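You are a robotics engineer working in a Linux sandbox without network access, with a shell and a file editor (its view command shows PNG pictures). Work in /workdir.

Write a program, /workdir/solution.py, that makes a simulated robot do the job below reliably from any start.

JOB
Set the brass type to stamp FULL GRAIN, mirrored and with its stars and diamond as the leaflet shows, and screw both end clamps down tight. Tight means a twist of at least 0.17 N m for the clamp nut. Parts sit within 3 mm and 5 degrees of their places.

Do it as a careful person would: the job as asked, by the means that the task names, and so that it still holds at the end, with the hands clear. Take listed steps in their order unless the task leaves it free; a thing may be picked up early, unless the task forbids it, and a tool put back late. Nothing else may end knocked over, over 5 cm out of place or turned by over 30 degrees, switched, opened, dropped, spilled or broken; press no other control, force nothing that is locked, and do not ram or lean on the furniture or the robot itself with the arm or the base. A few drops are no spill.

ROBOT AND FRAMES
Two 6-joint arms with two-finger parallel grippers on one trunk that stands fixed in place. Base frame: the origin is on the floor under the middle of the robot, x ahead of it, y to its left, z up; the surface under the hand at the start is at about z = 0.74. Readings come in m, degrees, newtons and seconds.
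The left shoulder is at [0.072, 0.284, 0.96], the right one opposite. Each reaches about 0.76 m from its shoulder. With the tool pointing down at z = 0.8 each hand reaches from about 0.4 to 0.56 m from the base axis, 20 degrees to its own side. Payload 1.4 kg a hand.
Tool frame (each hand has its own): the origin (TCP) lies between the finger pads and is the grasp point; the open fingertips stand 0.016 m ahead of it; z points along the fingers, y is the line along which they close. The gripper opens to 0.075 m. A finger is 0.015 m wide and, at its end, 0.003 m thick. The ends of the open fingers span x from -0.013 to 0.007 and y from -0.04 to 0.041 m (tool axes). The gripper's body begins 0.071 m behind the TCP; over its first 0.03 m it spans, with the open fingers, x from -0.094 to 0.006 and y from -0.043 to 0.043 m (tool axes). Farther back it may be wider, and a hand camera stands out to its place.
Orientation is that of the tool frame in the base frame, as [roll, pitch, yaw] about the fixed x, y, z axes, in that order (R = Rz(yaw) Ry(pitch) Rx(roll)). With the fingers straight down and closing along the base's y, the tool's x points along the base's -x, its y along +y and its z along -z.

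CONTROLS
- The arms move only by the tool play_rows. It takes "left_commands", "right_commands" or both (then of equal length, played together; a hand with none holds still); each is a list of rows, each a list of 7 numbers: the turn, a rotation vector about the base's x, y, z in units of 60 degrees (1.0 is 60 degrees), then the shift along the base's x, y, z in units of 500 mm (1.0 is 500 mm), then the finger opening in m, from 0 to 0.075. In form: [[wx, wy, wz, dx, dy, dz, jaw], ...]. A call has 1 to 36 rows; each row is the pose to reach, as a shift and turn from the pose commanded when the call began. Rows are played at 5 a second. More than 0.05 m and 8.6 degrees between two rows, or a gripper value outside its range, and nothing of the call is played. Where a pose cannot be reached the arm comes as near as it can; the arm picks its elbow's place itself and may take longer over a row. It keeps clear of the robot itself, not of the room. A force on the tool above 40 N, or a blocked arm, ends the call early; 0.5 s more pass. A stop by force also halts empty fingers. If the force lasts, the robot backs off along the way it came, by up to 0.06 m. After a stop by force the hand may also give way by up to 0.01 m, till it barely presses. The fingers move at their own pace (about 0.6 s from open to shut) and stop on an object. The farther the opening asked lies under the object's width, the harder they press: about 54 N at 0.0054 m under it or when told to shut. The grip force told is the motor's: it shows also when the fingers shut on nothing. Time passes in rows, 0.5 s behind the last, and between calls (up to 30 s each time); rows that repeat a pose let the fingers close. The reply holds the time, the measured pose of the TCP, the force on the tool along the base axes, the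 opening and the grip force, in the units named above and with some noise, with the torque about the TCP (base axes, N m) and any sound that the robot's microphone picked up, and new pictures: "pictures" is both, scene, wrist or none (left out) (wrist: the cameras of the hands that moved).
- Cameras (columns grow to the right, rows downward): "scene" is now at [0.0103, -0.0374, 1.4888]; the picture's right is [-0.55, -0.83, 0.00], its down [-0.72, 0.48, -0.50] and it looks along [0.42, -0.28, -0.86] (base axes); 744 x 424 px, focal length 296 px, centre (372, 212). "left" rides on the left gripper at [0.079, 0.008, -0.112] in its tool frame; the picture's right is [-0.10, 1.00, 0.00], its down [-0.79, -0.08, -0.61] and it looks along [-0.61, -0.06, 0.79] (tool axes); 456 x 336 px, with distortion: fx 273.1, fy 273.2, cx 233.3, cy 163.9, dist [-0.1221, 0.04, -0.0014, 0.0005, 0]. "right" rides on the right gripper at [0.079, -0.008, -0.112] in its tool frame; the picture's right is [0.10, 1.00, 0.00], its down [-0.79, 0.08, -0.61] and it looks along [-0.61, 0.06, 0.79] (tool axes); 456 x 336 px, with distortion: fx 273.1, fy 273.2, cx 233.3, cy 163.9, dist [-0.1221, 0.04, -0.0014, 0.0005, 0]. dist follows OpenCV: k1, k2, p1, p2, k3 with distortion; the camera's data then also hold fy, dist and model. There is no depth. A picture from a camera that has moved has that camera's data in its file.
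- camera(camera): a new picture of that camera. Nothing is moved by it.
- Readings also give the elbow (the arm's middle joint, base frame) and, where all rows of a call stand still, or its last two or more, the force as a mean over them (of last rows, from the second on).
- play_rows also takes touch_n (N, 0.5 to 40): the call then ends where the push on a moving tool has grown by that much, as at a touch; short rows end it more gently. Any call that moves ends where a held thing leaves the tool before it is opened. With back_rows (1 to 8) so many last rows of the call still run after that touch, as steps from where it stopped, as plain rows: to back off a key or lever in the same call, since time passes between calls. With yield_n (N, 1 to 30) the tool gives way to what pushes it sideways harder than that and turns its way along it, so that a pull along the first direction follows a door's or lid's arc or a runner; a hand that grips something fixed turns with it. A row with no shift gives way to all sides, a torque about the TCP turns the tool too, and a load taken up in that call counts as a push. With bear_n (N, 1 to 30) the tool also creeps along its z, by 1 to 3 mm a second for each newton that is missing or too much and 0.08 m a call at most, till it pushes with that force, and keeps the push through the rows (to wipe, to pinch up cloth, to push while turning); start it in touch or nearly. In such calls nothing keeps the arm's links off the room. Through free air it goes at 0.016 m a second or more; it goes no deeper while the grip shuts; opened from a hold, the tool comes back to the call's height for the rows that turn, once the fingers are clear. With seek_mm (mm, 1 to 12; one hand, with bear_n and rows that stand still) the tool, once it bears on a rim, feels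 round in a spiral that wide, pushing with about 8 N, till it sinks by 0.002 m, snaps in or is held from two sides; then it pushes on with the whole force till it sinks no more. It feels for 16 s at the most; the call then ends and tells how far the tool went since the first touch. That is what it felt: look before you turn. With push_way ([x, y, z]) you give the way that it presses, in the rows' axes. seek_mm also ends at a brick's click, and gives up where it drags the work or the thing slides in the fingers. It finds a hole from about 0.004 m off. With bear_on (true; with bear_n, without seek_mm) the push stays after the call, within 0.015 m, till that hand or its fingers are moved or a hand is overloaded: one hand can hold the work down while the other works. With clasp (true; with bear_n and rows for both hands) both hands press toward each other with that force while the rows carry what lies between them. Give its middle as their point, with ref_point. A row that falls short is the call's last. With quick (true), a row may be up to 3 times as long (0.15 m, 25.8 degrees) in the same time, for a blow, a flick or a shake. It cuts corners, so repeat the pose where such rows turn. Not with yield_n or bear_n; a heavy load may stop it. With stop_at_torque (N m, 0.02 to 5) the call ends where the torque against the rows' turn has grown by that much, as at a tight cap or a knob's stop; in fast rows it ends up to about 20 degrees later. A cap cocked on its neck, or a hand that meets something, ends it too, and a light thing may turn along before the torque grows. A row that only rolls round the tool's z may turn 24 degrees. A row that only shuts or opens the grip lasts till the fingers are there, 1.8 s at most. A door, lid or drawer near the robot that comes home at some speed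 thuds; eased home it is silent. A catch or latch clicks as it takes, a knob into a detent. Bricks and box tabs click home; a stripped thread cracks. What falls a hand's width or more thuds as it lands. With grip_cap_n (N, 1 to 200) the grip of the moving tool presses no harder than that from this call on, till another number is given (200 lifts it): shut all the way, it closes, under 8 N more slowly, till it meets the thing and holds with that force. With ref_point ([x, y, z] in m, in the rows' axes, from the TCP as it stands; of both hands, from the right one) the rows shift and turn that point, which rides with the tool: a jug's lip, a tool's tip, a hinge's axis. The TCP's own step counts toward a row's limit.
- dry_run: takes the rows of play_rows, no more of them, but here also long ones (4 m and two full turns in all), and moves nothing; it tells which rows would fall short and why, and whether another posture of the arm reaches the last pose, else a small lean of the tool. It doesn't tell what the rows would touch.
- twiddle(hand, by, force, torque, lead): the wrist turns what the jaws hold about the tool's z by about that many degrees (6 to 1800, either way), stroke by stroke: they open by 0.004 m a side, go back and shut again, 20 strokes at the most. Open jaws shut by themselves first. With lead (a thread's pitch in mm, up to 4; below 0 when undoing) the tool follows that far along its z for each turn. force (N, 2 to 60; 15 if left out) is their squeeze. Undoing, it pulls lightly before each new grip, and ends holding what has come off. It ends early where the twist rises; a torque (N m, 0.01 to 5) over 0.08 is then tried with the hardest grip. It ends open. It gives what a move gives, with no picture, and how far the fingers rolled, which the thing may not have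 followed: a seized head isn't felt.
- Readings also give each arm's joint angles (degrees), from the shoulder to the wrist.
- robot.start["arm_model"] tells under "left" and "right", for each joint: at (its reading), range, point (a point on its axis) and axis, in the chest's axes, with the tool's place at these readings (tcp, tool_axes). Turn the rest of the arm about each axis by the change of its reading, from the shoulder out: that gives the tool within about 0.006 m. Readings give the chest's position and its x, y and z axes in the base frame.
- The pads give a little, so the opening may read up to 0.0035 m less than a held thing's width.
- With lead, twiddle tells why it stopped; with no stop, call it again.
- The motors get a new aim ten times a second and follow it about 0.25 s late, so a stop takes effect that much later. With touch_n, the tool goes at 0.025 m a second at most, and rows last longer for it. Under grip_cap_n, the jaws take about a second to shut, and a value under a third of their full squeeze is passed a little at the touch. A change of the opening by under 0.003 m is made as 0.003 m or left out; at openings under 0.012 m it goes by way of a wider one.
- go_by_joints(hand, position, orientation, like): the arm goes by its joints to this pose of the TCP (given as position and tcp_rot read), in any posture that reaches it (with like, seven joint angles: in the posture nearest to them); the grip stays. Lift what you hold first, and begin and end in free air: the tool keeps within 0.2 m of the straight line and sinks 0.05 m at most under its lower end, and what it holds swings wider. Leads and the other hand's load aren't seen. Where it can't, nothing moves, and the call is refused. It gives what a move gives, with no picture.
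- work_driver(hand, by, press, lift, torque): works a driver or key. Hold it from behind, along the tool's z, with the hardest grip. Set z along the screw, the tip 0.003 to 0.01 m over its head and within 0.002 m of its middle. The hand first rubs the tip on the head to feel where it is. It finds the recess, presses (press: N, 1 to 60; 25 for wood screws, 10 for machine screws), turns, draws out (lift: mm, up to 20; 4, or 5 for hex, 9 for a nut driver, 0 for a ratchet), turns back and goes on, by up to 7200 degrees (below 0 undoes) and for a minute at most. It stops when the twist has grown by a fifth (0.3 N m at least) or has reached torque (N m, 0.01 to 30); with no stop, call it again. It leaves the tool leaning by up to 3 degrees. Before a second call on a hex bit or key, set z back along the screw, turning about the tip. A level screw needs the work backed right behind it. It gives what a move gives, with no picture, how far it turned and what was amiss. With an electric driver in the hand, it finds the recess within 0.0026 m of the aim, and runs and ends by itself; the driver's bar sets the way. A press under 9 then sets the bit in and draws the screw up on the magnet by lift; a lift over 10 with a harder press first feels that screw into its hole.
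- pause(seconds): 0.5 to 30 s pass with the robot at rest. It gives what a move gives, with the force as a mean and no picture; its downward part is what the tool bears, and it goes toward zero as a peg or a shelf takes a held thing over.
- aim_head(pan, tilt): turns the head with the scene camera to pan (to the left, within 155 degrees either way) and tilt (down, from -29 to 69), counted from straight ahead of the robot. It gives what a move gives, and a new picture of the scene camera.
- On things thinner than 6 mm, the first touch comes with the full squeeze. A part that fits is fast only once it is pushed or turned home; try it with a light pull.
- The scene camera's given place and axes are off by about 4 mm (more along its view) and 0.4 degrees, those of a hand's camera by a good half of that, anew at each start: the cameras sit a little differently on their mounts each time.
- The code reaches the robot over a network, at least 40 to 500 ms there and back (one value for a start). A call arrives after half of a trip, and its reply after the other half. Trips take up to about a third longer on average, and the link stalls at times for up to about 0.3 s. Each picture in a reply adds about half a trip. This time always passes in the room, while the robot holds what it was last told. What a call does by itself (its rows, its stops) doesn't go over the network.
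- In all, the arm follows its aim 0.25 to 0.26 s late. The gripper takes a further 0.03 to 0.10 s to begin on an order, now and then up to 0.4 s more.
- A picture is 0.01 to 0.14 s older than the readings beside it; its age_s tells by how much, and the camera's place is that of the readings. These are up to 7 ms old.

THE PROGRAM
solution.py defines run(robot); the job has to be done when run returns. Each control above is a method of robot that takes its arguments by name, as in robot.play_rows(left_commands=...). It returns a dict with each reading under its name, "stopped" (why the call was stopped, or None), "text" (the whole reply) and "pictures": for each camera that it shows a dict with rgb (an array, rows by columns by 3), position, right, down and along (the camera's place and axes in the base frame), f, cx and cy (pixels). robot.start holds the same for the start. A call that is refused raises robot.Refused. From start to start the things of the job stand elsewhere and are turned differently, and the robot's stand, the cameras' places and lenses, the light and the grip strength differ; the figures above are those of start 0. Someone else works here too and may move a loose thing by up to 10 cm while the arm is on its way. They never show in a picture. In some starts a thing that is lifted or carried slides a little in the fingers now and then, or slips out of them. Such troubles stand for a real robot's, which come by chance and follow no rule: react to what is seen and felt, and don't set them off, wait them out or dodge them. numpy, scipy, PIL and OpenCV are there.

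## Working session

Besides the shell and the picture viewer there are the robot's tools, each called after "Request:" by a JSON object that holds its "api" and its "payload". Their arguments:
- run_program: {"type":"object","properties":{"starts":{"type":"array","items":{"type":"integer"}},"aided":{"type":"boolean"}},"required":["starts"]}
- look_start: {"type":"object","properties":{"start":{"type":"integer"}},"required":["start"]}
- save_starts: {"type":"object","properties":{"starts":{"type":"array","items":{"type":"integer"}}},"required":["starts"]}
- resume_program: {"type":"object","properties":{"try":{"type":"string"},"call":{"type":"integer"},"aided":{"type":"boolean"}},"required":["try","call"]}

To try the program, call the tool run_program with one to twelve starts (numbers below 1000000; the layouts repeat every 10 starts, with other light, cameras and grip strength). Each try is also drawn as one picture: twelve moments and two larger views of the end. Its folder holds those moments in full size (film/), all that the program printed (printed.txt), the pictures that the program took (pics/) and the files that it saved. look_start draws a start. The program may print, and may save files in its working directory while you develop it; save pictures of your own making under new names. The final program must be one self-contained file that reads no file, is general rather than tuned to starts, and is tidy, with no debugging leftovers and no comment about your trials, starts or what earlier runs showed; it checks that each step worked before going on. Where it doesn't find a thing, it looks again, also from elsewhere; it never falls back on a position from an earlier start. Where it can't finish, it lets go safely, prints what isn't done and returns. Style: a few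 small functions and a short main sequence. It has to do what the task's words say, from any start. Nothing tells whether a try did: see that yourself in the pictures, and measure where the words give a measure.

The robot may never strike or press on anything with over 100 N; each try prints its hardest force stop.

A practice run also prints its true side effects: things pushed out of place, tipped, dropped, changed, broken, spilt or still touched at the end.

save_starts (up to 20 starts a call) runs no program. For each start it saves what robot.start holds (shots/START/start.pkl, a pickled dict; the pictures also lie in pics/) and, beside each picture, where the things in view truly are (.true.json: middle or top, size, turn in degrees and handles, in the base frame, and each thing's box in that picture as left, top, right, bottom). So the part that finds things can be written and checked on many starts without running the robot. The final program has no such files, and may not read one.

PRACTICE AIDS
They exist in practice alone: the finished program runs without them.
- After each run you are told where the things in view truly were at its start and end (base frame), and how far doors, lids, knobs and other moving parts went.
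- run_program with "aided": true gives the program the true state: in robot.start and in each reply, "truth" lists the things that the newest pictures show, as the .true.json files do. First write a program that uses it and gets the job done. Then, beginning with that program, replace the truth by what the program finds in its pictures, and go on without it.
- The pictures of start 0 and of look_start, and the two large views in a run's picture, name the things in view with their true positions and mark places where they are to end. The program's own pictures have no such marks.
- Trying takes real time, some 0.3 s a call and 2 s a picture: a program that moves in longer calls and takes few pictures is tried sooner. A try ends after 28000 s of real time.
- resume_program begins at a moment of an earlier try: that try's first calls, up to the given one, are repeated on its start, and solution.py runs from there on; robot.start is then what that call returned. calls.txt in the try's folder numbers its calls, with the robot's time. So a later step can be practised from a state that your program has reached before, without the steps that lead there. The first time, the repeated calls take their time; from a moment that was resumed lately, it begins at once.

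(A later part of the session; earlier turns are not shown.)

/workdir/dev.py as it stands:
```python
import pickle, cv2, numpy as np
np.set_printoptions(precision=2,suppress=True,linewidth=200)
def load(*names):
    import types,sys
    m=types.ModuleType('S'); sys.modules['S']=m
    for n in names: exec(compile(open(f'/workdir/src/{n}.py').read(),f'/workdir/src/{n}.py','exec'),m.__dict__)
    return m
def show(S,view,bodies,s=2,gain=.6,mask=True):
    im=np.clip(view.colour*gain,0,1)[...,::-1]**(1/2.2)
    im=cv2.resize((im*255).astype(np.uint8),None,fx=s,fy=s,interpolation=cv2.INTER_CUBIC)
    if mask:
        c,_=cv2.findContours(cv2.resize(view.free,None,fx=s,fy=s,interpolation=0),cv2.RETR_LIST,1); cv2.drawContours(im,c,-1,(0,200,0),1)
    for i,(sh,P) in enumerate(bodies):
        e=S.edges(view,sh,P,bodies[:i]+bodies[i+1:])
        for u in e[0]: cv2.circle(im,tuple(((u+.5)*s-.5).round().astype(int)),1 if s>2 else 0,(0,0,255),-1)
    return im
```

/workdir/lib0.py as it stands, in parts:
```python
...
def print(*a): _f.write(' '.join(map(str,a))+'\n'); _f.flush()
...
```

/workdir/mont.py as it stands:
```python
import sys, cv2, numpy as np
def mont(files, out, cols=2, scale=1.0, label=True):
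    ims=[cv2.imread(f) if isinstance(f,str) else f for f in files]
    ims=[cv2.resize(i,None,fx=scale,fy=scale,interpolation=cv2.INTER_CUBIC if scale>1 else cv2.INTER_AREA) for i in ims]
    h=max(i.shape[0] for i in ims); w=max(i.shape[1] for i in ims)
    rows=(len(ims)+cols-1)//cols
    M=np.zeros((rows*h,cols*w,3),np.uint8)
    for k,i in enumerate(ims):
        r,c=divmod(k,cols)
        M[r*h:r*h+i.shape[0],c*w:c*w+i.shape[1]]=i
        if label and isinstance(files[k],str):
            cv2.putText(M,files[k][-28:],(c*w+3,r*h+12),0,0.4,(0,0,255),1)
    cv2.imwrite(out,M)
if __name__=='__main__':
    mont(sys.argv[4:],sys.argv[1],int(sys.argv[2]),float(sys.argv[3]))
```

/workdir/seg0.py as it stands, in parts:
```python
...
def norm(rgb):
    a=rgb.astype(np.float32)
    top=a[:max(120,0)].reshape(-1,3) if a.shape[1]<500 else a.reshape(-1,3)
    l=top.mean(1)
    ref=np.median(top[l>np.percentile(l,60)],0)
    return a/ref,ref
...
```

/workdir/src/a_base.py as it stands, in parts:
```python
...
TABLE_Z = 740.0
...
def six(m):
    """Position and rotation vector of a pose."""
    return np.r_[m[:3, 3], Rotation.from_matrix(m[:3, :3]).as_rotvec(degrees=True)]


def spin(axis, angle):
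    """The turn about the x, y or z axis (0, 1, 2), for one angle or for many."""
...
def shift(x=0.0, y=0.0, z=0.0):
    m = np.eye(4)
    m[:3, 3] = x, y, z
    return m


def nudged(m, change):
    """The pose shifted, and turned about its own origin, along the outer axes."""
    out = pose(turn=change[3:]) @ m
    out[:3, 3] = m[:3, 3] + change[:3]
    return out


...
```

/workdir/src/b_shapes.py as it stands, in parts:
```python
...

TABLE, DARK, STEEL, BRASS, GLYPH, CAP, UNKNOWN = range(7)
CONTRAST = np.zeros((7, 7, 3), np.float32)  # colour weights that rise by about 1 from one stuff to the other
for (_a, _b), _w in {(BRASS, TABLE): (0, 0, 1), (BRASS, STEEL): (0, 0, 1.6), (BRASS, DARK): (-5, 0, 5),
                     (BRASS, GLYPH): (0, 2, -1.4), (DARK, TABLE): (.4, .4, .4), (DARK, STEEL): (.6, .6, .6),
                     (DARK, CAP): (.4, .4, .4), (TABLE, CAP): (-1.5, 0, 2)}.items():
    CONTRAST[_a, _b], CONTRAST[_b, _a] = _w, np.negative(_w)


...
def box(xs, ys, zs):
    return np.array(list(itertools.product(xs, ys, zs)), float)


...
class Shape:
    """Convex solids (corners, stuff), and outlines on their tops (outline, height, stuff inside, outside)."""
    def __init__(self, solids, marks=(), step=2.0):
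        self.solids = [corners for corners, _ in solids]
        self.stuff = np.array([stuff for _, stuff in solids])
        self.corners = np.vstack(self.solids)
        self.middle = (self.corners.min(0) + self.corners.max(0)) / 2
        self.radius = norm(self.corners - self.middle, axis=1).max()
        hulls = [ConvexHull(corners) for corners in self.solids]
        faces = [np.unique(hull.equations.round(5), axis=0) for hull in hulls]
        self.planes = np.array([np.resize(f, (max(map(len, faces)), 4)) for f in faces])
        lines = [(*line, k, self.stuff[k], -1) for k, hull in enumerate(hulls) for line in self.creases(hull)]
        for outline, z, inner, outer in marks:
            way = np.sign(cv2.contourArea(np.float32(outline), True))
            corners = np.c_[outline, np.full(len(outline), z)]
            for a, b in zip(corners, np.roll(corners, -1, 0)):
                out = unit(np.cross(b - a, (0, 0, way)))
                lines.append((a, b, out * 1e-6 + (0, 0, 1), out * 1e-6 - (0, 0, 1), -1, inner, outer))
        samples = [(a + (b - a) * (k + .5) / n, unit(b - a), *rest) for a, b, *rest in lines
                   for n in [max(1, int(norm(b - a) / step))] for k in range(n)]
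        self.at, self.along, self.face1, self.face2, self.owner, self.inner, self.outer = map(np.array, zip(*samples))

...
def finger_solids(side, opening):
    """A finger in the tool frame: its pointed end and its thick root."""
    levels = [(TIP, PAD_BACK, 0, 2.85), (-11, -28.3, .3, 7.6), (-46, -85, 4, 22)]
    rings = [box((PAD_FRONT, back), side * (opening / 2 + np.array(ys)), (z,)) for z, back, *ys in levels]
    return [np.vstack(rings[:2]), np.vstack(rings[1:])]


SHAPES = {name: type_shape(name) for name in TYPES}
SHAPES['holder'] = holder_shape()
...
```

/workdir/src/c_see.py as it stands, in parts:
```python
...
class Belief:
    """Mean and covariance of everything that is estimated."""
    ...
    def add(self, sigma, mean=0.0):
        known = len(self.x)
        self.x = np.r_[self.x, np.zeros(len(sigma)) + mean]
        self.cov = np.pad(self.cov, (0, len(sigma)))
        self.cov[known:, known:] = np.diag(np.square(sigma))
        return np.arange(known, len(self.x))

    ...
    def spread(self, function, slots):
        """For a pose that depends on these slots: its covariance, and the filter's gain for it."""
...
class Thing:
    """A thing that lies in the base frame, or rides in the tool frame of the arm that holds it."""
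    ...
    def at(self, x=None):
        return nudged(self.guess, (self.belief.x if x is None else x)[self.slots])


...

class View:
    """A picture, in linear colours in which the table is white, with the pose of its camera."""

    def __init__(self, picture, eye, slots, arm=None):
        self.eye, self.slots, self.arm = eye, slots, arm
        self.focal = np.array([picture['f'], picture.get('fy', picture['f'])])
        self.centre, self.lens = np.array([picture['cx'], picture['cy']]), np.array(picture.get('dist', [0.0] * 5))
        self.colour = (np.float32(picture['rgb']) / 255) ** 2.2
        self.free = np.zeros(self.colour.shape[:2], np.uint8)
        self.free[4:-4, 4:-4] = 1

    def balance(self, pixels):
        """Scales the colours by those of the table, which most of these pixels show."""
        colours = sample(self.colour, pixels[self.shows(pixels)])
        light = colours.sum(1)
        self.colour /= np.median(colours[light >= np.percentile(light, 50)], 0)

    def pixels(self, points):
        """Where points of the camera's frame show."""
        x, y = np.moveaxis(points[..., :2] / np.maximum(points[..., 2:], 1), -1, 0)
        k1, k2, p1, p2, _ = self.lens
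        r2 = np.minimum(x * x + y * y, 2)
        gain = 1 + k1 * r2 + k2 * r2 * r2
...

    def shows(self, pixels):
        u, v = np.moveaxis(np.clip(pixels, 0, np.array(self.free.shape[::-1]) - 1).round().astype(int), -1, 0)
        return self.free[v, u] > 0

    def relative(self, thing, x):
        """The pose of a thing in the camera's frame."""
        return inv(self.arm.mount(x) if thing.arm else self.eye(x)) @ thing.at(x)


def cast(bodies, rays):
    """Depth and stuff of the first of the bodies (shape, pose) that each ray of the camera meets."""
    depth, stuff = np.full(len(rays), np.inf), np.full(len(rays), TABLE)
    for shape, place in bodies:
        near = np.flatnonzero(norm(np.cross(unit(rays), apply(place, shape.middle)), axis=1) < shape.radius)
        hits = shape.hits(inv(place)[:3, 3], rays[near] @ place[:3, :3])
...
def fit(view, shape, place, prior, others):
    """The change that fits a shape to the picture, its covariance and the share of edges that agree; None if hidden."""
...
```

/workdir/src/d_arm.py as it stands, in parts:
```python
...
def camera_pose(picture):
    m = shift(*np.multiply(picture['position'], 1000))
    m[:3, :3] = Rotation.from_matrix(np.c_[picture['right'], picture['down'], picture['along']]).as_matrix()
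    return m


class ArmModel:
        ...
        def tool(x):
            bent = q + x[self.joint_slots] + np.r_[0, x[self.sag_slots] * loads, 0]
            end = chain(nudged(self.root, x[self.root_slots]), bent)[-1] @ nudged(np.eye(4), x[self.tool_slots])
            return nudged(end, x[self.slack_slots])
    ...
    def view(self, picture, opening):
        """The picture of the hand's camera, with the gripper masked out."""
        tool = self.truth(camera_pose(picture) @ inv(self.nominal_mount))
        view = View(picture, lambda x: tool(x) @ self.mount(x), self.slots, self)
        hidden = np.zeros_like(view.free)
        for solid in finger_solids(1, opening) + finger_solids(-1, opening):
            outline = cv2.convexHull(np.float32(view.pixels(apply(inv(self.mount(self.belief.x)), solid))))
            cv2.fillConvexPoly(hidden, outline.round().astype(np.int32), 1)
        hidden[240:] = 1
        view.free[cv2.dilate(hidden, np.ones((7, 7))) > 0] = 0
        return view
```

View /workdir/v/a.png

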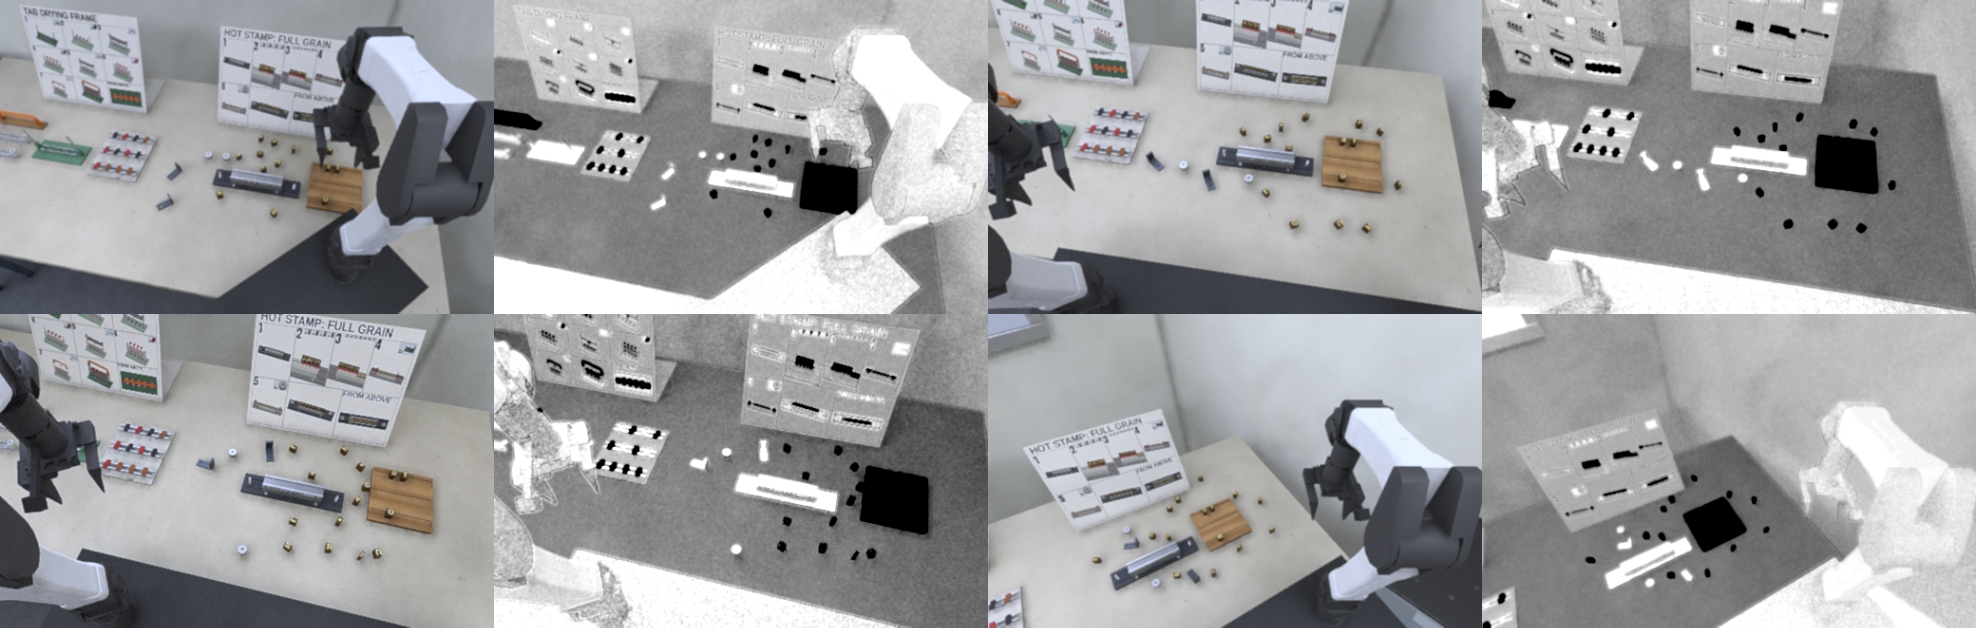

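```bash
cd /workdir; python3 - <<'E'
import pickle,numpy as np
for d in ('004_start5','005_start5','009_start5','008_start3'):
    L=pickle.load(open(f'runs/{d}/log.pkl','rb')); print(d,type(L),len(L)); 
    r=L[0] if isinstance(L,list) else L
    print(type(r), list(r.keys()) if hasattr(r,'keys') else [type(x) for x in r])
L=pickle.load(open(f'runs/008_start3/log.pkl','rb'))
print(L[2].keys(), L[2]['state'].keys()); print(L[2].get('truth'))
st=pickle.load(open('shots/3/start.pkl','rb')); print(st.keys()); print({k:(v if k!='rgb' else v.shape) for k,v in st['pictures']['right'].items()})
E
cat runs/009_start5/calls.txt | head -8; cat lib0.py | head -80
```

```text
004_start5 <class 'list'> 26
<class 'dict'> ['stopped', 'text', 'taken', 'truth', 'pictures', 'state']
005_start5 <class 'list'> 83
<class 'dict'> ['stopped', 'text', 'taken', 'truth', 'pictures', 'state']
009_start5 <class 'list'> 13
<class 'dict'> ['stopped', 'text', 'taken', 'truth', 'pictures', 'state']
008_start3 <class 'list'> 13
<class 'dict'> ['stopped', 'text', 'taken', 'truth', 'pictures', 'state']
dict_keys(['stopped', 'text', 'taken', 'truth', 'pictures', 'state']) dict_keys(['stopped', 'text', 'time', 'left_position', 'left_tcp_rot', 'left_contact_force', 'left_mean force', 'left_ft_torque', 'left_opening', 'left_grasp_force', 'left_joint angles', 'left_elbow', 'right_position', 'right_tcp_rot', 'right_contact_force', 'right_mean force', 'right_ft_torque', 'right_opening', 'right_grasp_force', 'right_joint angles', 'right_elbow', "right joints allow a turn about the tool's z of", 'chest position', 'chest axes', 'head pan, tilt'])
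[{'name': 'star type', 'centre': [0.611, 0.107, 0.752], 'size': [0.012, 0.02, 0.023], 'yaw': -45.0, 'tilt': 0, 'foot_top_z': [0.74, 0.763]}, {'name': 'letter f type', 'centre': [0.353, -0.252, 0.752], 'size': [0.013, 0.02, 0.023], 'yaw': 140.0, 'tilt': 0, 'foot_top_z': [0.74, 0.763]}, {'name': 'letter u type', 'centre': [0.353, -0.18, 0.752], 'size': [0.014, 0.02, 0.023], 'yaw': 128.0, 'tilt': 0, 'foot_top_z': [0.74, 0.763]}, {'name': 'letter l type', 'centre': [0.416, 0.015, 0.752], 'size': [0.013, 0.02, 0.023], 'yaw': 135.0, 'tilt': 0, 'foot_top_z': [0.74, 0.763]}, {'name': 'letter l type', 'centre': [0.597, 0.032, 0.752], 'size': [0.013, 0.02, 0.023], 'yaw': -156.0, 'tilt': 0, 'foot_top_z': [0.74, 0.763]}, {'name': 'diamond type', 'centre': [0.493, -0.338, 0.752], 'size': [0.009, 0.02, 0.023], 'yaw': -80.0, 'tilt': 0, 'foot_top_z': [0.74, 0.763]}, {'name': 'letter g type', 'centre': [0.336, -0.067, 0.752], 'size': [0.015, 0.02, 0.023], 'yaw': 25.0, 'tilt': 0, 'foot_top_z': [0.74, 0.763]}, {'name': 'letter r type', 'centre': [0.567, -0.033, 0.752], 'size': [0.016, 0.02, 0.023], 'yaw': 8.0, 'tilt': 0, 'foot_top_z': [0.74, 0.763]}, {'name': 'letter a type', 'centre': [0.694, -0.236, 0.752], 'size': [0.016, 0.02, 0.023], 'yaw': -83.0, 'tilt': 0, 'foot_top_z': [0.74, 0.763]}, {'name': 'letter i type', 'centre': [0.672, -0.297, 0.752], 'size': [0.008, 0.02, 0.023], 'yaw': 120.0, 'tilt': 0, 'foot_top_z': [0.74, 0.763]}, {'name': 'letter n type', 'centre': [0.695, -0.074, 0.752], 'size': [0.014, 0.02, 0.023], 'yaw': 55.0, 'tilt': 0, 'foot_top_z': [0.74, 0.763]}, {'name': 'star type', 'centre': [0.646, -0.003, 0.752], 'size': [0.012, 0.02, 0.023], 'yaw': 96.0, 'tilt': 0, 'foot_top_z': [0.74, 0.763]}, {'name': 'end clamp', 'centre': [0.466, 0.336, 0.757], 'size': [0.05, 0.022,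 0.034], 'yaw': -126.0, 'tilt': 0, 'foot_top_z': [0.74, 0.774]}, {'name': 'end clamp', 'centre': [0.429, 0.173, 0.757], 'size': [0.05, 0.022, 0.034], 'yaw': -151.0, 'tilt': 0, 'foot_top_z': [0.74, 0.774]}, {'name': 'clamp nut', 'centre': [0.449, 0.067, 0.751], 'size': [0.025, 0.025, 0.022], 'yaw': -95.0, 'tilt': 0, 'foot_top_z': [0.74, 0.762]}, {'name': 'clamp nut', 'centre': [0.465, 0.253, 0.751], 'size': [0.025, 0.025, 0.022], 'yaw': 9.0, 'tilt': 0, 'foot_top_z': [0.74, 0.762]}]
dict_keys(['stopped', 'text', 'time', 'left_position', 'left_tcp_rot', 'left_contact_force', 'left_ft_torque', 'left_opening', 'left_grasp_force', 'left_joint angles', 'left_elbow', 'right_position', 'right_tcp_rot', 'right_contact_force', 'right_ft_torque', 'right_opening', 'right_grasp_force', 'right_joint angles', 'right_elbow', 'chest position', 'chest axes', 'head pan, tilt', 'pictures', 'arm_model'])
{'position': array([ 0.1978, -0.4443,  1.1289]), 'right': array([-0.0943,  0.9956, -0.0081]), 'down': array([0.7842, 0.0793, 0.6155]), 'along': array([ 0.6134,  0.0518, -0.7881]), 'f': 273.1, 'cx': 233.3, 'cy': 163.9, 'fy': 273.2, 'dist': array([-0.1221,  0.04  , -0.0014,  0.0005,  0.    ]), 'model': 'radial', 'age_s': 0.048, 'rgb': (336, 456, 3)}
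1 1.8 s play_rows
2 2.5 s play_rows
3 2.6 s camera
4 3.4 s play_rows
5 6.1 s play_rows
6 7.3 s play_rows
7 7.3 s camera
8 8.1 s play_rows
import numpy as np, cv2, pickle, time
_f=open('out.txt','w')
def print(*a): _f.write(' '.join(map(str,a))+'\n'); _f.flush()
from scipy.spatial.transform import Rotation as Rot
DOWN=np.diag([-1.,1.,-1.])
def Rz(d): return Rot.from_euler('z',d,degrees=True).as_matrix()
def Ry(d): return Rot.from_euler('y',d,degrees=True).as_matrix()
def Rx(d): return Rot.from_euler('x',d,degrees=True).as_matrix()
LIM=np.array([[-148,173],[-88,118],[2,175],[-88,88],[2,178],[-118,118]],float)
def ik(h,p,R):
    s=1 if h=='right' else -1
    W=p-0.044*R[:,0]-0.1662*R[:,2]-np.array([0.06,-0.3*s,0.96])
    yaw=np.arctan2(W[1],W[0]); Rl=Rz(-np.degrees(yaw))@R
    z=Rl[:,2]; b=np.arcsin(z[1]); a=np.arctan2(-z[2],z[0])
    r=np.hypot(W[0],W[1])-0.02-0.0741*np.cos(a); hgt=W[2]+0.0741*np.sin(a)
    L1,L2=0.264,np.hypot(0.245,0.06); d=np.hypot(r,hgt)
    c=(d*d-L1*L1-L2*L2)/(2*L1*L2)
    if abs(c)>1: return None
    e=np.arccos(c)
    q2=np.arctan2(r,hgt)-np.arctan2(L2*np.sin(e),L1+L2*np.cos(e))
    q4=e+np.arctan2(0.06,0.245)
    q5=a-q2-(q4-np.pi/2)
    M=(Ry(np.degrees(a))@Rz(np.degrees(b))).T@Rl
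    roll=np.arctan2(M[2,1],M[1,1])
    return np.degrees([s*yaw,q2,q4,q5,np.pi/2-s*b,s*roll])
def margin(h,p,R):
    q=ik(h,np.array(p,float),R)
    if q is None: return -99
    return min((q-LIM[:,0]).min(),(LIM[:,1]-q).min(),q[2]-15)
class Bot:
    def __init__(s,robot):
        s.r=robot; s.last=robot.start; s.jaw={'left':0.075,'right':0.075}; s.log=[]
    def pose(s,h):
        return np.array(s.last[h+'_position']), Rot.from_euler('xyz',s.last[h+'_tcp_rot'],degrees=True).as_matrix()
    def rel(s,h,dp=(0,0,0),w=(0,0,0),jaw=None,step=0.04,astep=8,hold=0,**kw):
        dp=np.array(dp,float); w=np.array(w,float)
        if jaw is not None: s.jaw[h]=jaw
        n=int(max(1,np.ceil(np.linalg.norm(dp)/step),np.ceil(np.linalg.norm(w)/astep)))
        rows=[list(w*k/n/60)+list(dp*k/n/0.5)+[s.jaw[h]] for k in range(1,n+1)]
        rows+= [rows[-1]]*hold
        s.last=s.r.play_rows(**{h+'_commands':[[float(x) for x in r] for r in rows]},**kw)
        if s.last['stopped']: print('STOPPED',s.last['stopped'])
        return s.last
    def go(s,h,p,R,**kw):
        p0,R0=s.pose(h); p=np.array(p,float)
        m=margin(h,p,R)
        if m<0: print('unreachable',h,p,m,ik(h,p,R)); return None
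        w=Rot.from_matrix(R@R0.T).as_rotvec(degrees=True)
        s.rel(h,np.array(p)-p0,w,**kw)
        p1,R1=s.pose(h)
        print(h,'go',np.round(p,4),'err mm',np.round((p1-p)*1000,1),'deg',np.round(Rot.from_matrix(R1@R.T).as_rotvec(degrees=True),1),'F',s.last[h+'_contact_force'],'t',s.last['time'],'m',round(m))
        if np.linalg.norm(p1-p)>0.012: print(s.last['text'])
        return s.last
    def pic(s,c):
        r=s.r.camera(camera=c); r['state']={k:v for k,v in s.last.items() if k not in('pictures','truth')}; s.log.append(r); return r['pictures'][c]
    def save(s,name='log.pkl'):
        pickle.dump(s.log,open(name,'wb'))
```

```bash
cd /workdir; python3 - <<'E'
import re
p='src/b_shapes.py'; s=open(p).read()
s=s.replace('''TABLE, DARK, STEEL, BRASS, GLYPH, CAP, UNKNOWN = range(7)
CONTRAST = np.zeros((7, 7, 3), np.float32)  # colour weights that rise by about 1 from one stuff to the other
for (_a, _b), _w in {(BRASS, TABLE): (0, 0, 1), (BRASS, STEEL): (0, 0, 1.6), (BRASS, DARK): (-5, 0, 5),
                     (BRASS, GLYPH): (0, 2, -1.4), (DARK, TABLE): (.4, .4, .4), (DARK, STEEL): (.6, .6, .6),
                     (DARK, CAP): (.4, .4, .4), (TABLE, CAP): (-1.5, 0, 2)}.items():
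    CONTRAST[_a, _b], CONTRAST[_b, _a] = _w, np.negative(_w)
''','''TABLE, DARK, STEEL, BRASS, GLYPH, CAP, WOOD, PAPER, UNKNOWN = range(9)
# How each stuff shows in the features of a picture: cool or warm tint, darkness, pale yellow.
LOOKS = np.array([(0, 0, 0), (1, .8, 0), (.5, .1, 0), (-1, .8, .2), (-1, .2, 1), (1, 0, 0), (-1, .4, .4), (.8, 0, 0),
                  (0, 0, 0)])
CONTRAST = np.zeros((9, 9, 3), np.float32)  # Colour weights that rise by about 1 from one stuff to the other.
for (_a, _b), _w in {(BRASS, TABLE): (0, 0, 1), (BRASS, STEEL): (0, 0, 1.6), (BRASS, DARK): (-5, 0, 5),
                     (BRASS, GLYPH): (0, 2, -1.4), (DARK, TABLE): (.4, .4, .4), (DARK, STEEL): (.6, .6, .6),
                     (DARK, CAP): (.4, .4, .4), (TABLE, CAP): (-1.5, 0, 2), (WOOD, TABLE): (0, 0, 1.2),
                     (TABLE, PAPER): (-2.5, 0, 2.5)}.items():
    CONTRAST[_a, _b], CONTRAST[_b, _a] = _w, np.negative(_w)
''')
s=s.replace('''        self.solids = [corners for corners, _ in solids]
''','''        self.solids, self.marks = [corners for corners, _ in solids], marks
''')
s+='''SHAPES['board'] = Shape([(box((-82, 82), (-85, 85), (0, 13)), WOOD), (box((-73, 73), (-76, 76), (13, 32)), UNKNOWN)], step=5)
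SHAPES['leaflet'] = Shape([(apply(spin(0, -32), box((-212, 212), (0, 3), (z, z + 24))), PAPER if z < 80 else UNKNOWN)
                           for z in range(0, 310, 24)], step=10)
SHAPES['chest'] = Shape([(box((-150, 151), (-420, 420), (0, 153)), UNKNOWN)], step=500)
'''
open(p,'w').write(s)

p='src/c_see.py'; s=open(p).read()
s=s.replace('''        self.colour /= np.median(colours[light >= np.percentile(light, 50)], 0)
''','''        self.colour /= np.median(colours[light >= np.percentile(light, 50)], 0)
        soft = cv2.GaussianBlur(self.colour, (0, 0), .7)
        red, green, blue = np.moveaxis(soft ** (1 / 2.2), -1, 0)
        light = (red + green + blue) / 3
        self.features = np.dstack([np.clip(6 * (blue - red) / (light + .1), -1, 1), np.clip(1.3 - 1.6 * light, 0, 1),
                                   np.clip(2.5 * (soft[..., 1] - soft[..., 2]), 0, 1.2)])
''')
s=s.replace('''    def shows(self, pixels):''','''    def ground(self, pixels, height):
        """Where these pixels lie in the base frame, at this height above the table."""
        eye = self.eye(self.belief.x)
        rays = self.rays(pixels) @ eye[:3, :3].T
        return eye[:3, 3] + rays * (TABLE_Z + height - eye[2, 3]) / np.minimum(rays[:, 2:], -.01)

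    def cover(self, bodies, border):
        """The mask of the bodies (shape, pose), with a border in pixels."""
        mask = np.zeros_like(self.free)
        for shape, place in bodies:
            for points in (apply(place, solid) for solid in shape.solids):
                if points[:, 2].max() > 20:
                    fill(mask, cv2.convexHull(np.float32(self.pixels(points))), 1, border)
        return mask

    def shows(self, pixels):''')
s=s.replace('''    def __init__(self, picture, eye, slots, arm=None):
        self.eye, self.slots, self.arm = eye, slots, arm''','''    def __init__(self, belief, picture, eye, slots, arm=None):
        self.belief, self.eye, self.slots, self.arm = belief, eye, slots, arm''')
s=s.replace('''class View:''','''def fill(image, outline, value, border=0):
    outline = np.int32(np.round(np.clip(outline, -3e4, 3e4) * 16))
    cv2.fillPoly(image, [outline], value, shift=4)
    if border:
        cv2.polylines(image, [outline], True, value, int(2 * border), shift=4)


class View:''')
open(p,'w').write(s)
p='src/d_arm.py'; s=open(p).read()
s=s[:s.index("        view = View(picture")]+'''        view = View(self.belief, picture, lambda x: tool(x) @ self.mount(x), self.slots, self)
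        view.free[view.cover([(fingers(opening), inv(self.mount(self.belief.x)))], 3) > 0] = 0
        view.free[240:] = 0
        return view

'''
open(p,'w').write(s)
p='src/b_shapes.py'; s=open(p).read()
s=s.replace('''SHAPES = {name: type''','''def fingers(opening):
    return Shape([pair for side in (1, -1) for pair in zip(finger_solids(side, opening), (DARK, UNKNOWN))], step=1.5)


SHAPES = {name: type''')
open(p,'w').write(s)
E
cat > src/e_find.py <<'E'
# ---------------------------------------------------------------- finding things

RESTING = [8, 8, .1, .05, .05, 8]  # How well a thing on the table is known when it is first noticed.


def locate(view, thing, others, needed=.55):
    """Fits a thing to the picture and updates the belief. Tells whether it is there, or None if it is hidden."""
    belief, slots = thing.belief, np.r_[view.slots, thing.slots]
    before = belief.x.copy()
    for _ in range(3):
        prior, gain = belief.spread(lambda x: view.relative(thing, x), slots)
        found = fit(view, thing.shape, view.relative(thing, belief.x), prior, view.bodies(others, thing))
        if found is None or found[2] < needed or found[0] @ inv(prior) @ found[0] > 40:
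            belief.x = before
            return found and False
        change, cov, _ = found
        belief.x = belief.x + gain @ change
        if norm(change) < 6:
            break
    belief.cov = belief.cov - gain @ (prior - cov) @ gain.T
    return True


def paint(view, shape, place):
    """The features that a shape at this pose would show, and the pixel at which that patch begins."""
    solids = sorted(zip((apply(place, solid) for solid in shape.solids), shape.stuff), key=lambda s: -norm(s[0].mean(0)))
    outlines = [(cv2.convexHull(np.float32(view.pixels(points)))[:, 0], stuff) for points, stuff in solids]
    outlines += [(view.pixels(apply(place, np.c_[outline, np.full(len(outline), z)])), stuff)
                 for outline, z, stuff, _ in shape.marks if place[:3, 2] @ place[:3, 3] + z < 0]
    corners = np.clip(np.vstack([outline for outline, _ in outlines]), -200, 900)
    low = np.floor(corners.min(0)) - 2
    size = np.int32(corners.max(0) - low + 4)[::-1]
    stuffs = np.zeros(size * 2, np.uint8)
    for outline, stuff in outlines:
        fill(stuffs, (outline - low) * 2 + .5, int(stuff))
    return cv2.GaussianBlur(np.float32(LOOKS)[stuffs], (0, 0), 2)[::2, ::2], low


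def best_guesses(view, features, guesses, reach):
    """Slides each guess (name, pose on the table) to where it looks most like the picture; best first."""
    rated, pad, back = [], 300, inv(view.eye(view.belief.x))
    features = cv2.copyMakeBorder(features, pad, pad + 400, pad, pad + 400, cv2.BORDER_CONSTANT)
    for name, place in guesses:
        patch, low = paint(view, SHAPES[name], back @ place)
        u, v = np.int32(low) + pad - reach
        window = features[v:v + len(patch) + 2 * reach, u:u + patch.shape[1] + 2 * reach]
        match = cv2.matchTemplate(window, patch, cv2.TM_CCORR) / (norm(patch) + 1e-6)
        _, score, _, offset = cv2.minMaxLoc(match)
        rated.append((score, name, place, np.subtract(offset, reach)))
    for score, name, place, offset in sorted(rated, key=lambda guess: -guess[0]):
        middle = apply(place, SHAPES[name].middle)
        moved = view.ground(view.pixels(apply(back, middle[None])) + offset, middle[2] - TABLE_Z)[0]
        yield score, name, shift(*(moved - middle)) @ place


def blobs(view, features):
    """Patches that are warmer or cooler than the table: place, whether warm, and size in pixels."""
    eye = view.eye(view.belief.x)[:3, 3]
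    for warm, mask in (True, features[..., 0] < -.8), (False, features[..., 0] > .45):
        _, _, stats, middles = cv2.connectedComponentsWithStats(cv2.morphologyEx(np.uint8(mask), cv2.MORPH_OPEN, np.ones((3, 3))))
        for (*_, width, height, area), point in zip(stats[1:], view.ground(middles, 15)[1:]):
            if 80 < area * (norm(point - eye) / view.focal[0]) ** 2 < 5000:
                yield point, warm, max(width, height)

E
python3 - <<'E'
p='/workdir/src/c_see.py'; s=open(p).read()
s=s.replace('''        return inv(self.arm.mount(x) if thing.arm else self.eye(x)) @ thing.at(x)
''','''        return inv(self.arm.mount(x) if thing.arm else self.eye(x)) @ thing.at(x)

    def bodies(self, things, skip=None):
        """Shapes and poses of the things in the camera's frame."""
        back, mount = inv(self.eye(self.belief.x)), inv(self.arm.mount(self.belief.x)) if self.arm else None
        return [(thing.shape, (mount if thing.arm else back) @ thing.at())
                for thing in things if thing is not skip and thing.arm in (None, self.arm)]
''')
open(p,'w').write(s)
E
cat > t10.py <<'E'
from dev import *
from mont import mont
import time
S=load('a_base','b_shapes','c_see','d_arm','e_find'); globals().update({k:v for k,v in vars(S).items() if k[0]!='_'})
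out=[]; hp=pickle.load(open('hp.pkl','rb'))
def pics():
    for s in (0,1,3,4,7,8):
        L=pickle.load(open(f'runs/011_start{s}/log.pkl','rb')) if s!=4 else None
        if L: yield s,L[0]['pictures']['scene']
    for s in (2,4,5,6,9): yield s,pickle.load(open(f'runs/008_start{s}/log.pkl','rb'))[0]['pictures']['scene']
for s,p in pics():
    t0=time.time()
    b=Belief(); sl=b.add([4,4,6,.4,.4,.4]); C=camera_pose(p)
    v=View(b,p,lambda x:nudged(C,x[sl]),sl); v.balance(v.pixels(apply(inv(C),np.array([(x,y,740.) for x in range(250,650,20) for y in range(-400,300,20)]))))
    things=[Thing(b,'chest',shift(0,0,TABLE_Z),[0]*6)]
    def find(name,places,sig):
        f=v.features*(1-v.cover(v.bodies(things),2))[...,None]
        f=f-cv2.blur(f,(41,41))
        for k,(sc,n,P) in zip(range(12),best_guesses(v,f,[(name,P) for P in places],25)):
            t=Thing(b,name,P,sig)
            if locate(v,t,things,.5): things.append(t); print(s,name,k,round(sc,1),six(t.at()) if name=='holder' else six(inv(things[1].at())@t.at())); return t.at()
        print(s,name,'not found')
    H=find('holder',[shift(x,y,740)@spin(2,a) for x in (380,500) for y in range(-420,421,140) for a in range(-150,-29,10)],[15,15,.1,.05,.05,6])
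    if H is not None:
        find('board',[H@shift(x,y)@spin(2,a) for x in (-270,270) for y in (-80,40) for a in (-10,0,10)],[15,15,.1,.05,.05,6])
        find('leaflet',[H@shift(x,y)@spin(2,a) for x in (-60,60) for y in (180,270) for a in (-10,-5,0,5,10)],[15,15,.1,.05,.05,6])
    print(time.time()-t0)
    im=show(S,v,v.bodies(things[1:]),2,mask=False)
    for P,w,sz in blobs(v,v.features*(1-v.cover(v.bodies(things),2))[...,None]):
        cv2.circle(im,tuple(np.int32(v.pixels(apply(inv(v.eye(b.x)),P[None]))[0]*2)),12,(0,255,255) if w else (255,0,0),1)
    out.append(im[:700,200:1300])
mont(out,'v/a.png',4,.45)
E
python3 t10.py
```

```text
0 holder 0 21.8 [ 431.73 -308.77  740.     -0.      0.   -134.6 ]
0 board 0 9.4 [244.96  30.11   0.    -0.    -0.    -0.17]
0 leaflet 0 5.7 [ 17.31 239.37   0.     0.     0.    -1.15]
1.1998074054718018
1 holder 0 22.1 [470.7   28.24 740.    -0.     0.   -90.23]
1 board 0 11.6 [244.81  30.55   0.    -0.    -0.     0.09]
1 leaflet 0 4.9 [  8.68 354.04   0.01   0.    -0.     0.56]
0.9323520660400391
3 holder 0 22.4 [525.94  34.78 740.    -0.     0.   -89.83]
3 board 0 13.1 [245.41  30.42   0.    -0.    -0.     0.18]
3 leaflet 0 4.9 [-30.12 386.18   0.    -0.    -0.    -3.42]
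1.0735361576080322
7 holder 0 25.2 [483.63  36.1  740.    -0.     0.   -89.95]
7 board 0 11.9 [286.69  50.13   0.    -0.    -0.    -0.44]
7 leaflet 1 4.6 [ 26.12 219.     0.01   0.    -0.     1.04]
1.1320841312408447
8 holder 0 23.2 [473.68  35.05 740.    -0.     0.   -90.15]
8 board 0 11.2 [245.13  30.06   0.    -0.    -0.    -0.05]
8 leaflet 0 4.6 [ 21.66 367.97   0.    -0.    -0.    -5.21]
0.976923942565918
2 holder 0 19.5 [480.36 -21.72 740.    -0.     0.   -90.12]
2 board 0 10.1 [245.3   30.03   0.     0.    -0.    -0.24]
2 leaflet 9 2.5 [131.46 234.17   0.01  -0.    -0.    -2.76]
1.453275203704834
4 holder 0 22.2 [ 397.53 -272.68  740.     -0.      0.   -134.87]
4 board 1 5.1 [257.99  10.2   -0.01   0.     0.     2.07]
4 leaflet 9 3.4 [-69.13 233.39   0.01   0.     0.     2.88]
1.600024938583374
5 holder 0 26.2 [472.29  30.37 740.    -0.    -0.   -90.05]
5 board 0 13.9 [245.09  29.93  -0.    -0.     0.     0.17]
5 leaflet 0 5.3 [ 65.06 213.61   0.     0.     0.     7.61]
1.021139144897461
6 holder 0 22.2 [473.88  35.64 740.    -0.    -0.   -90.02]
6 board 0 13.5 [244.98  30.32   0.    -0.    -0.     0.3 ]
6 leaflet 0 5.8 [ 22.48 337.78  -0.01  -0.    -0.    -5.43]
1.0273871421813965
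9 holder 0 22.1 [481.89  33.3  740.     0.     0.   -90.55]
9 board 0 12.4 [245.06  30.47  -0.     0.     0.     0.15]
9 leaflet 4 4.5 [ 86.44 226.23   0.01   0.     0.     2.35]
1.2055854797363281
```

View /workdir/v/a.png

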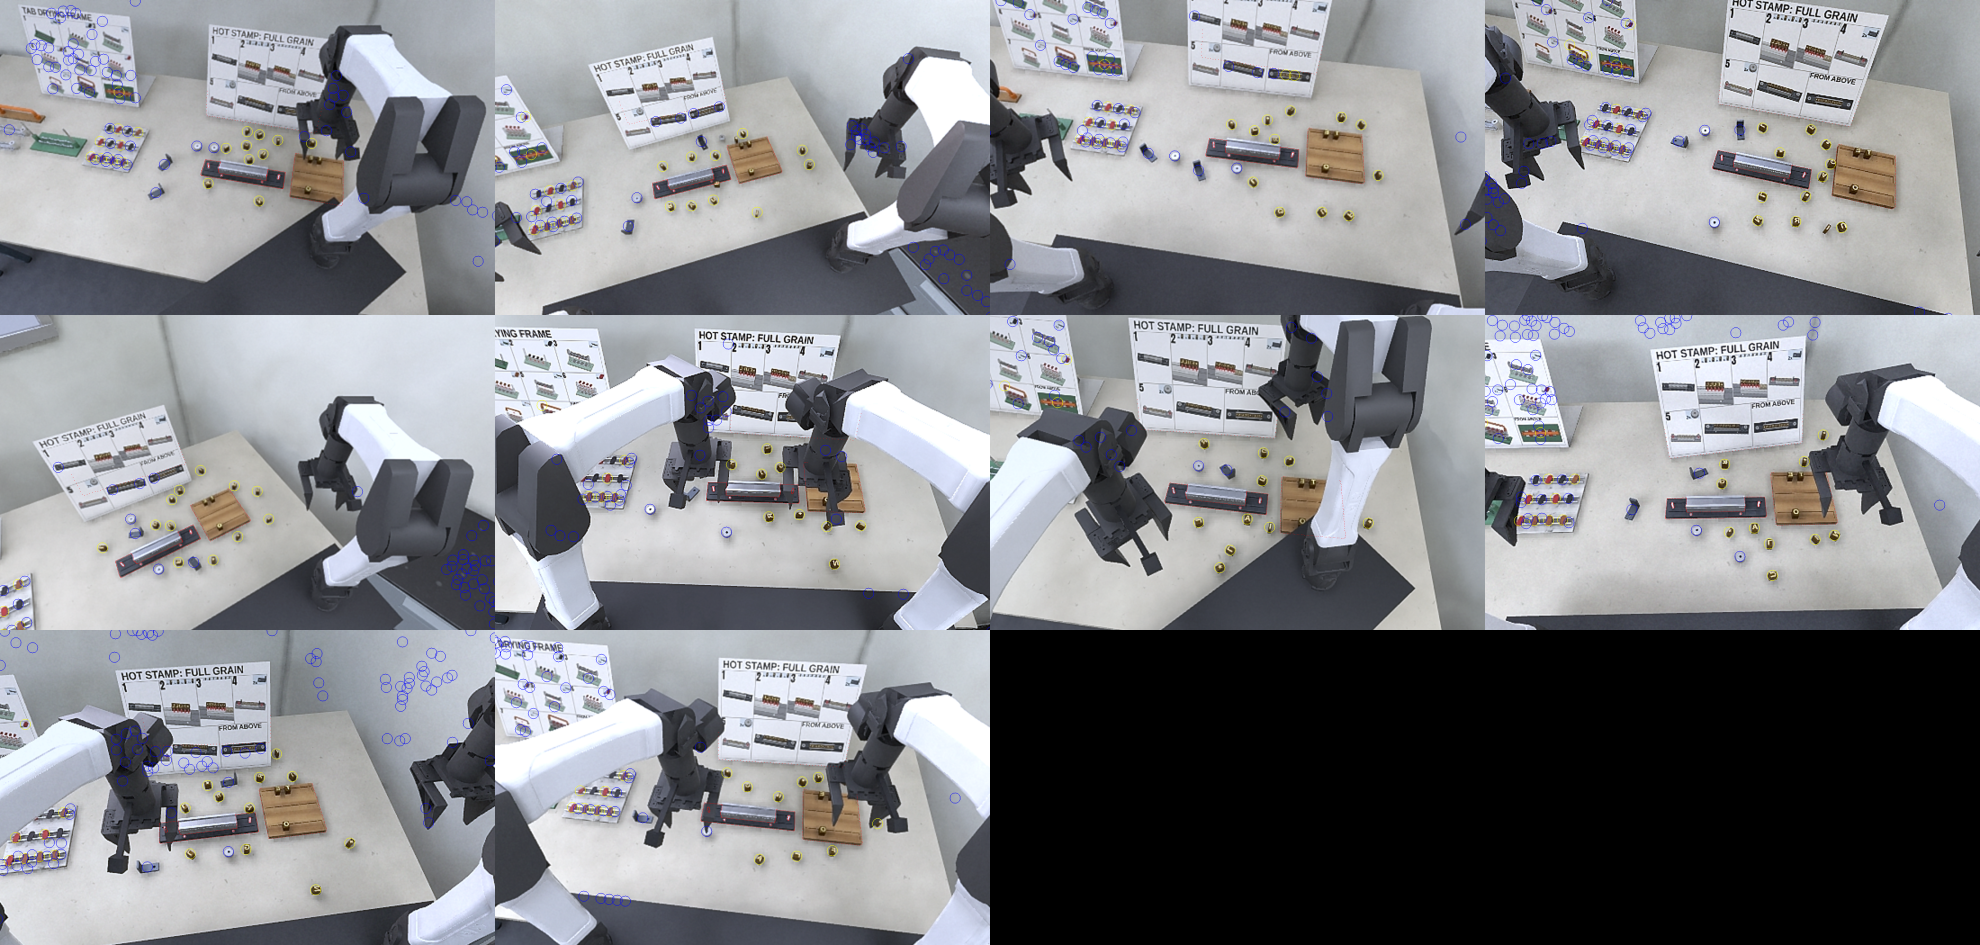

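```bash
cd /workdir; python3 - <<'E'
s=open('t10.py').read()
s=s.replace("        f=f-cv2.blur(f,(41,41))\n","        if name=='leaflet': f=np.minimum(abs(f),.6)\n        f=f-cv2.blur(f,(41,41))\n")
s=s.replace("print(s,name,k,","name=='leaflet' and print(s,name,k,").replace("    print(time.time()-t0)\n","")
s=s.replace("    out.append(im[:700,200:1300])","    cv2.polylines(im,[np.int32(2*v.pixels(apply(v.bodies(things)[-1][1]@spin(0,-32),np.array([(-212,0,0),(212,0,0),(212,0,312),(-212,0,312.)]))))],True,(0,0,255),3)\n    out.append(im[:500,300:1200])")
open('t10.py','w').write(s)
E
python3 t10.py
```

```text
0 leaflet 0 3.6 [ 16.9  239.87   0.     0.     0.    -1.18]
1 leaflet 0 3.1 [  0.05 232.14  -0.     0.    -0.     4.35]
3 leaflet 0 2.6 [-42.91 253.57   0.01   0.     0.     0.59]
7 leaflet 0 2.1 [ 25.88 219.01   0.02   0.    -0.     1.02]
8 leaflet 0 2.1 [  7.18 244.98   0.     0.     0.    -1.36]
2 leaflet 3 2.2 [131.45 234.21   0.01  -0.    -0.    -2.77]
4 leaflet 0 1.6 [-68.43 234.05   0.01   0.     0.     2.99]
5 leaflet 0 4.0 [ 65.07 213.6   -0.     0.     0.     7.61]
6 leaflet 0 3.4 [  5.86 217.13  -0.     0.     0.    -1.55]
9 leaflet 0 2.2 [ 86.05 226.64   0.01   0.    -0.     2.29]
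```

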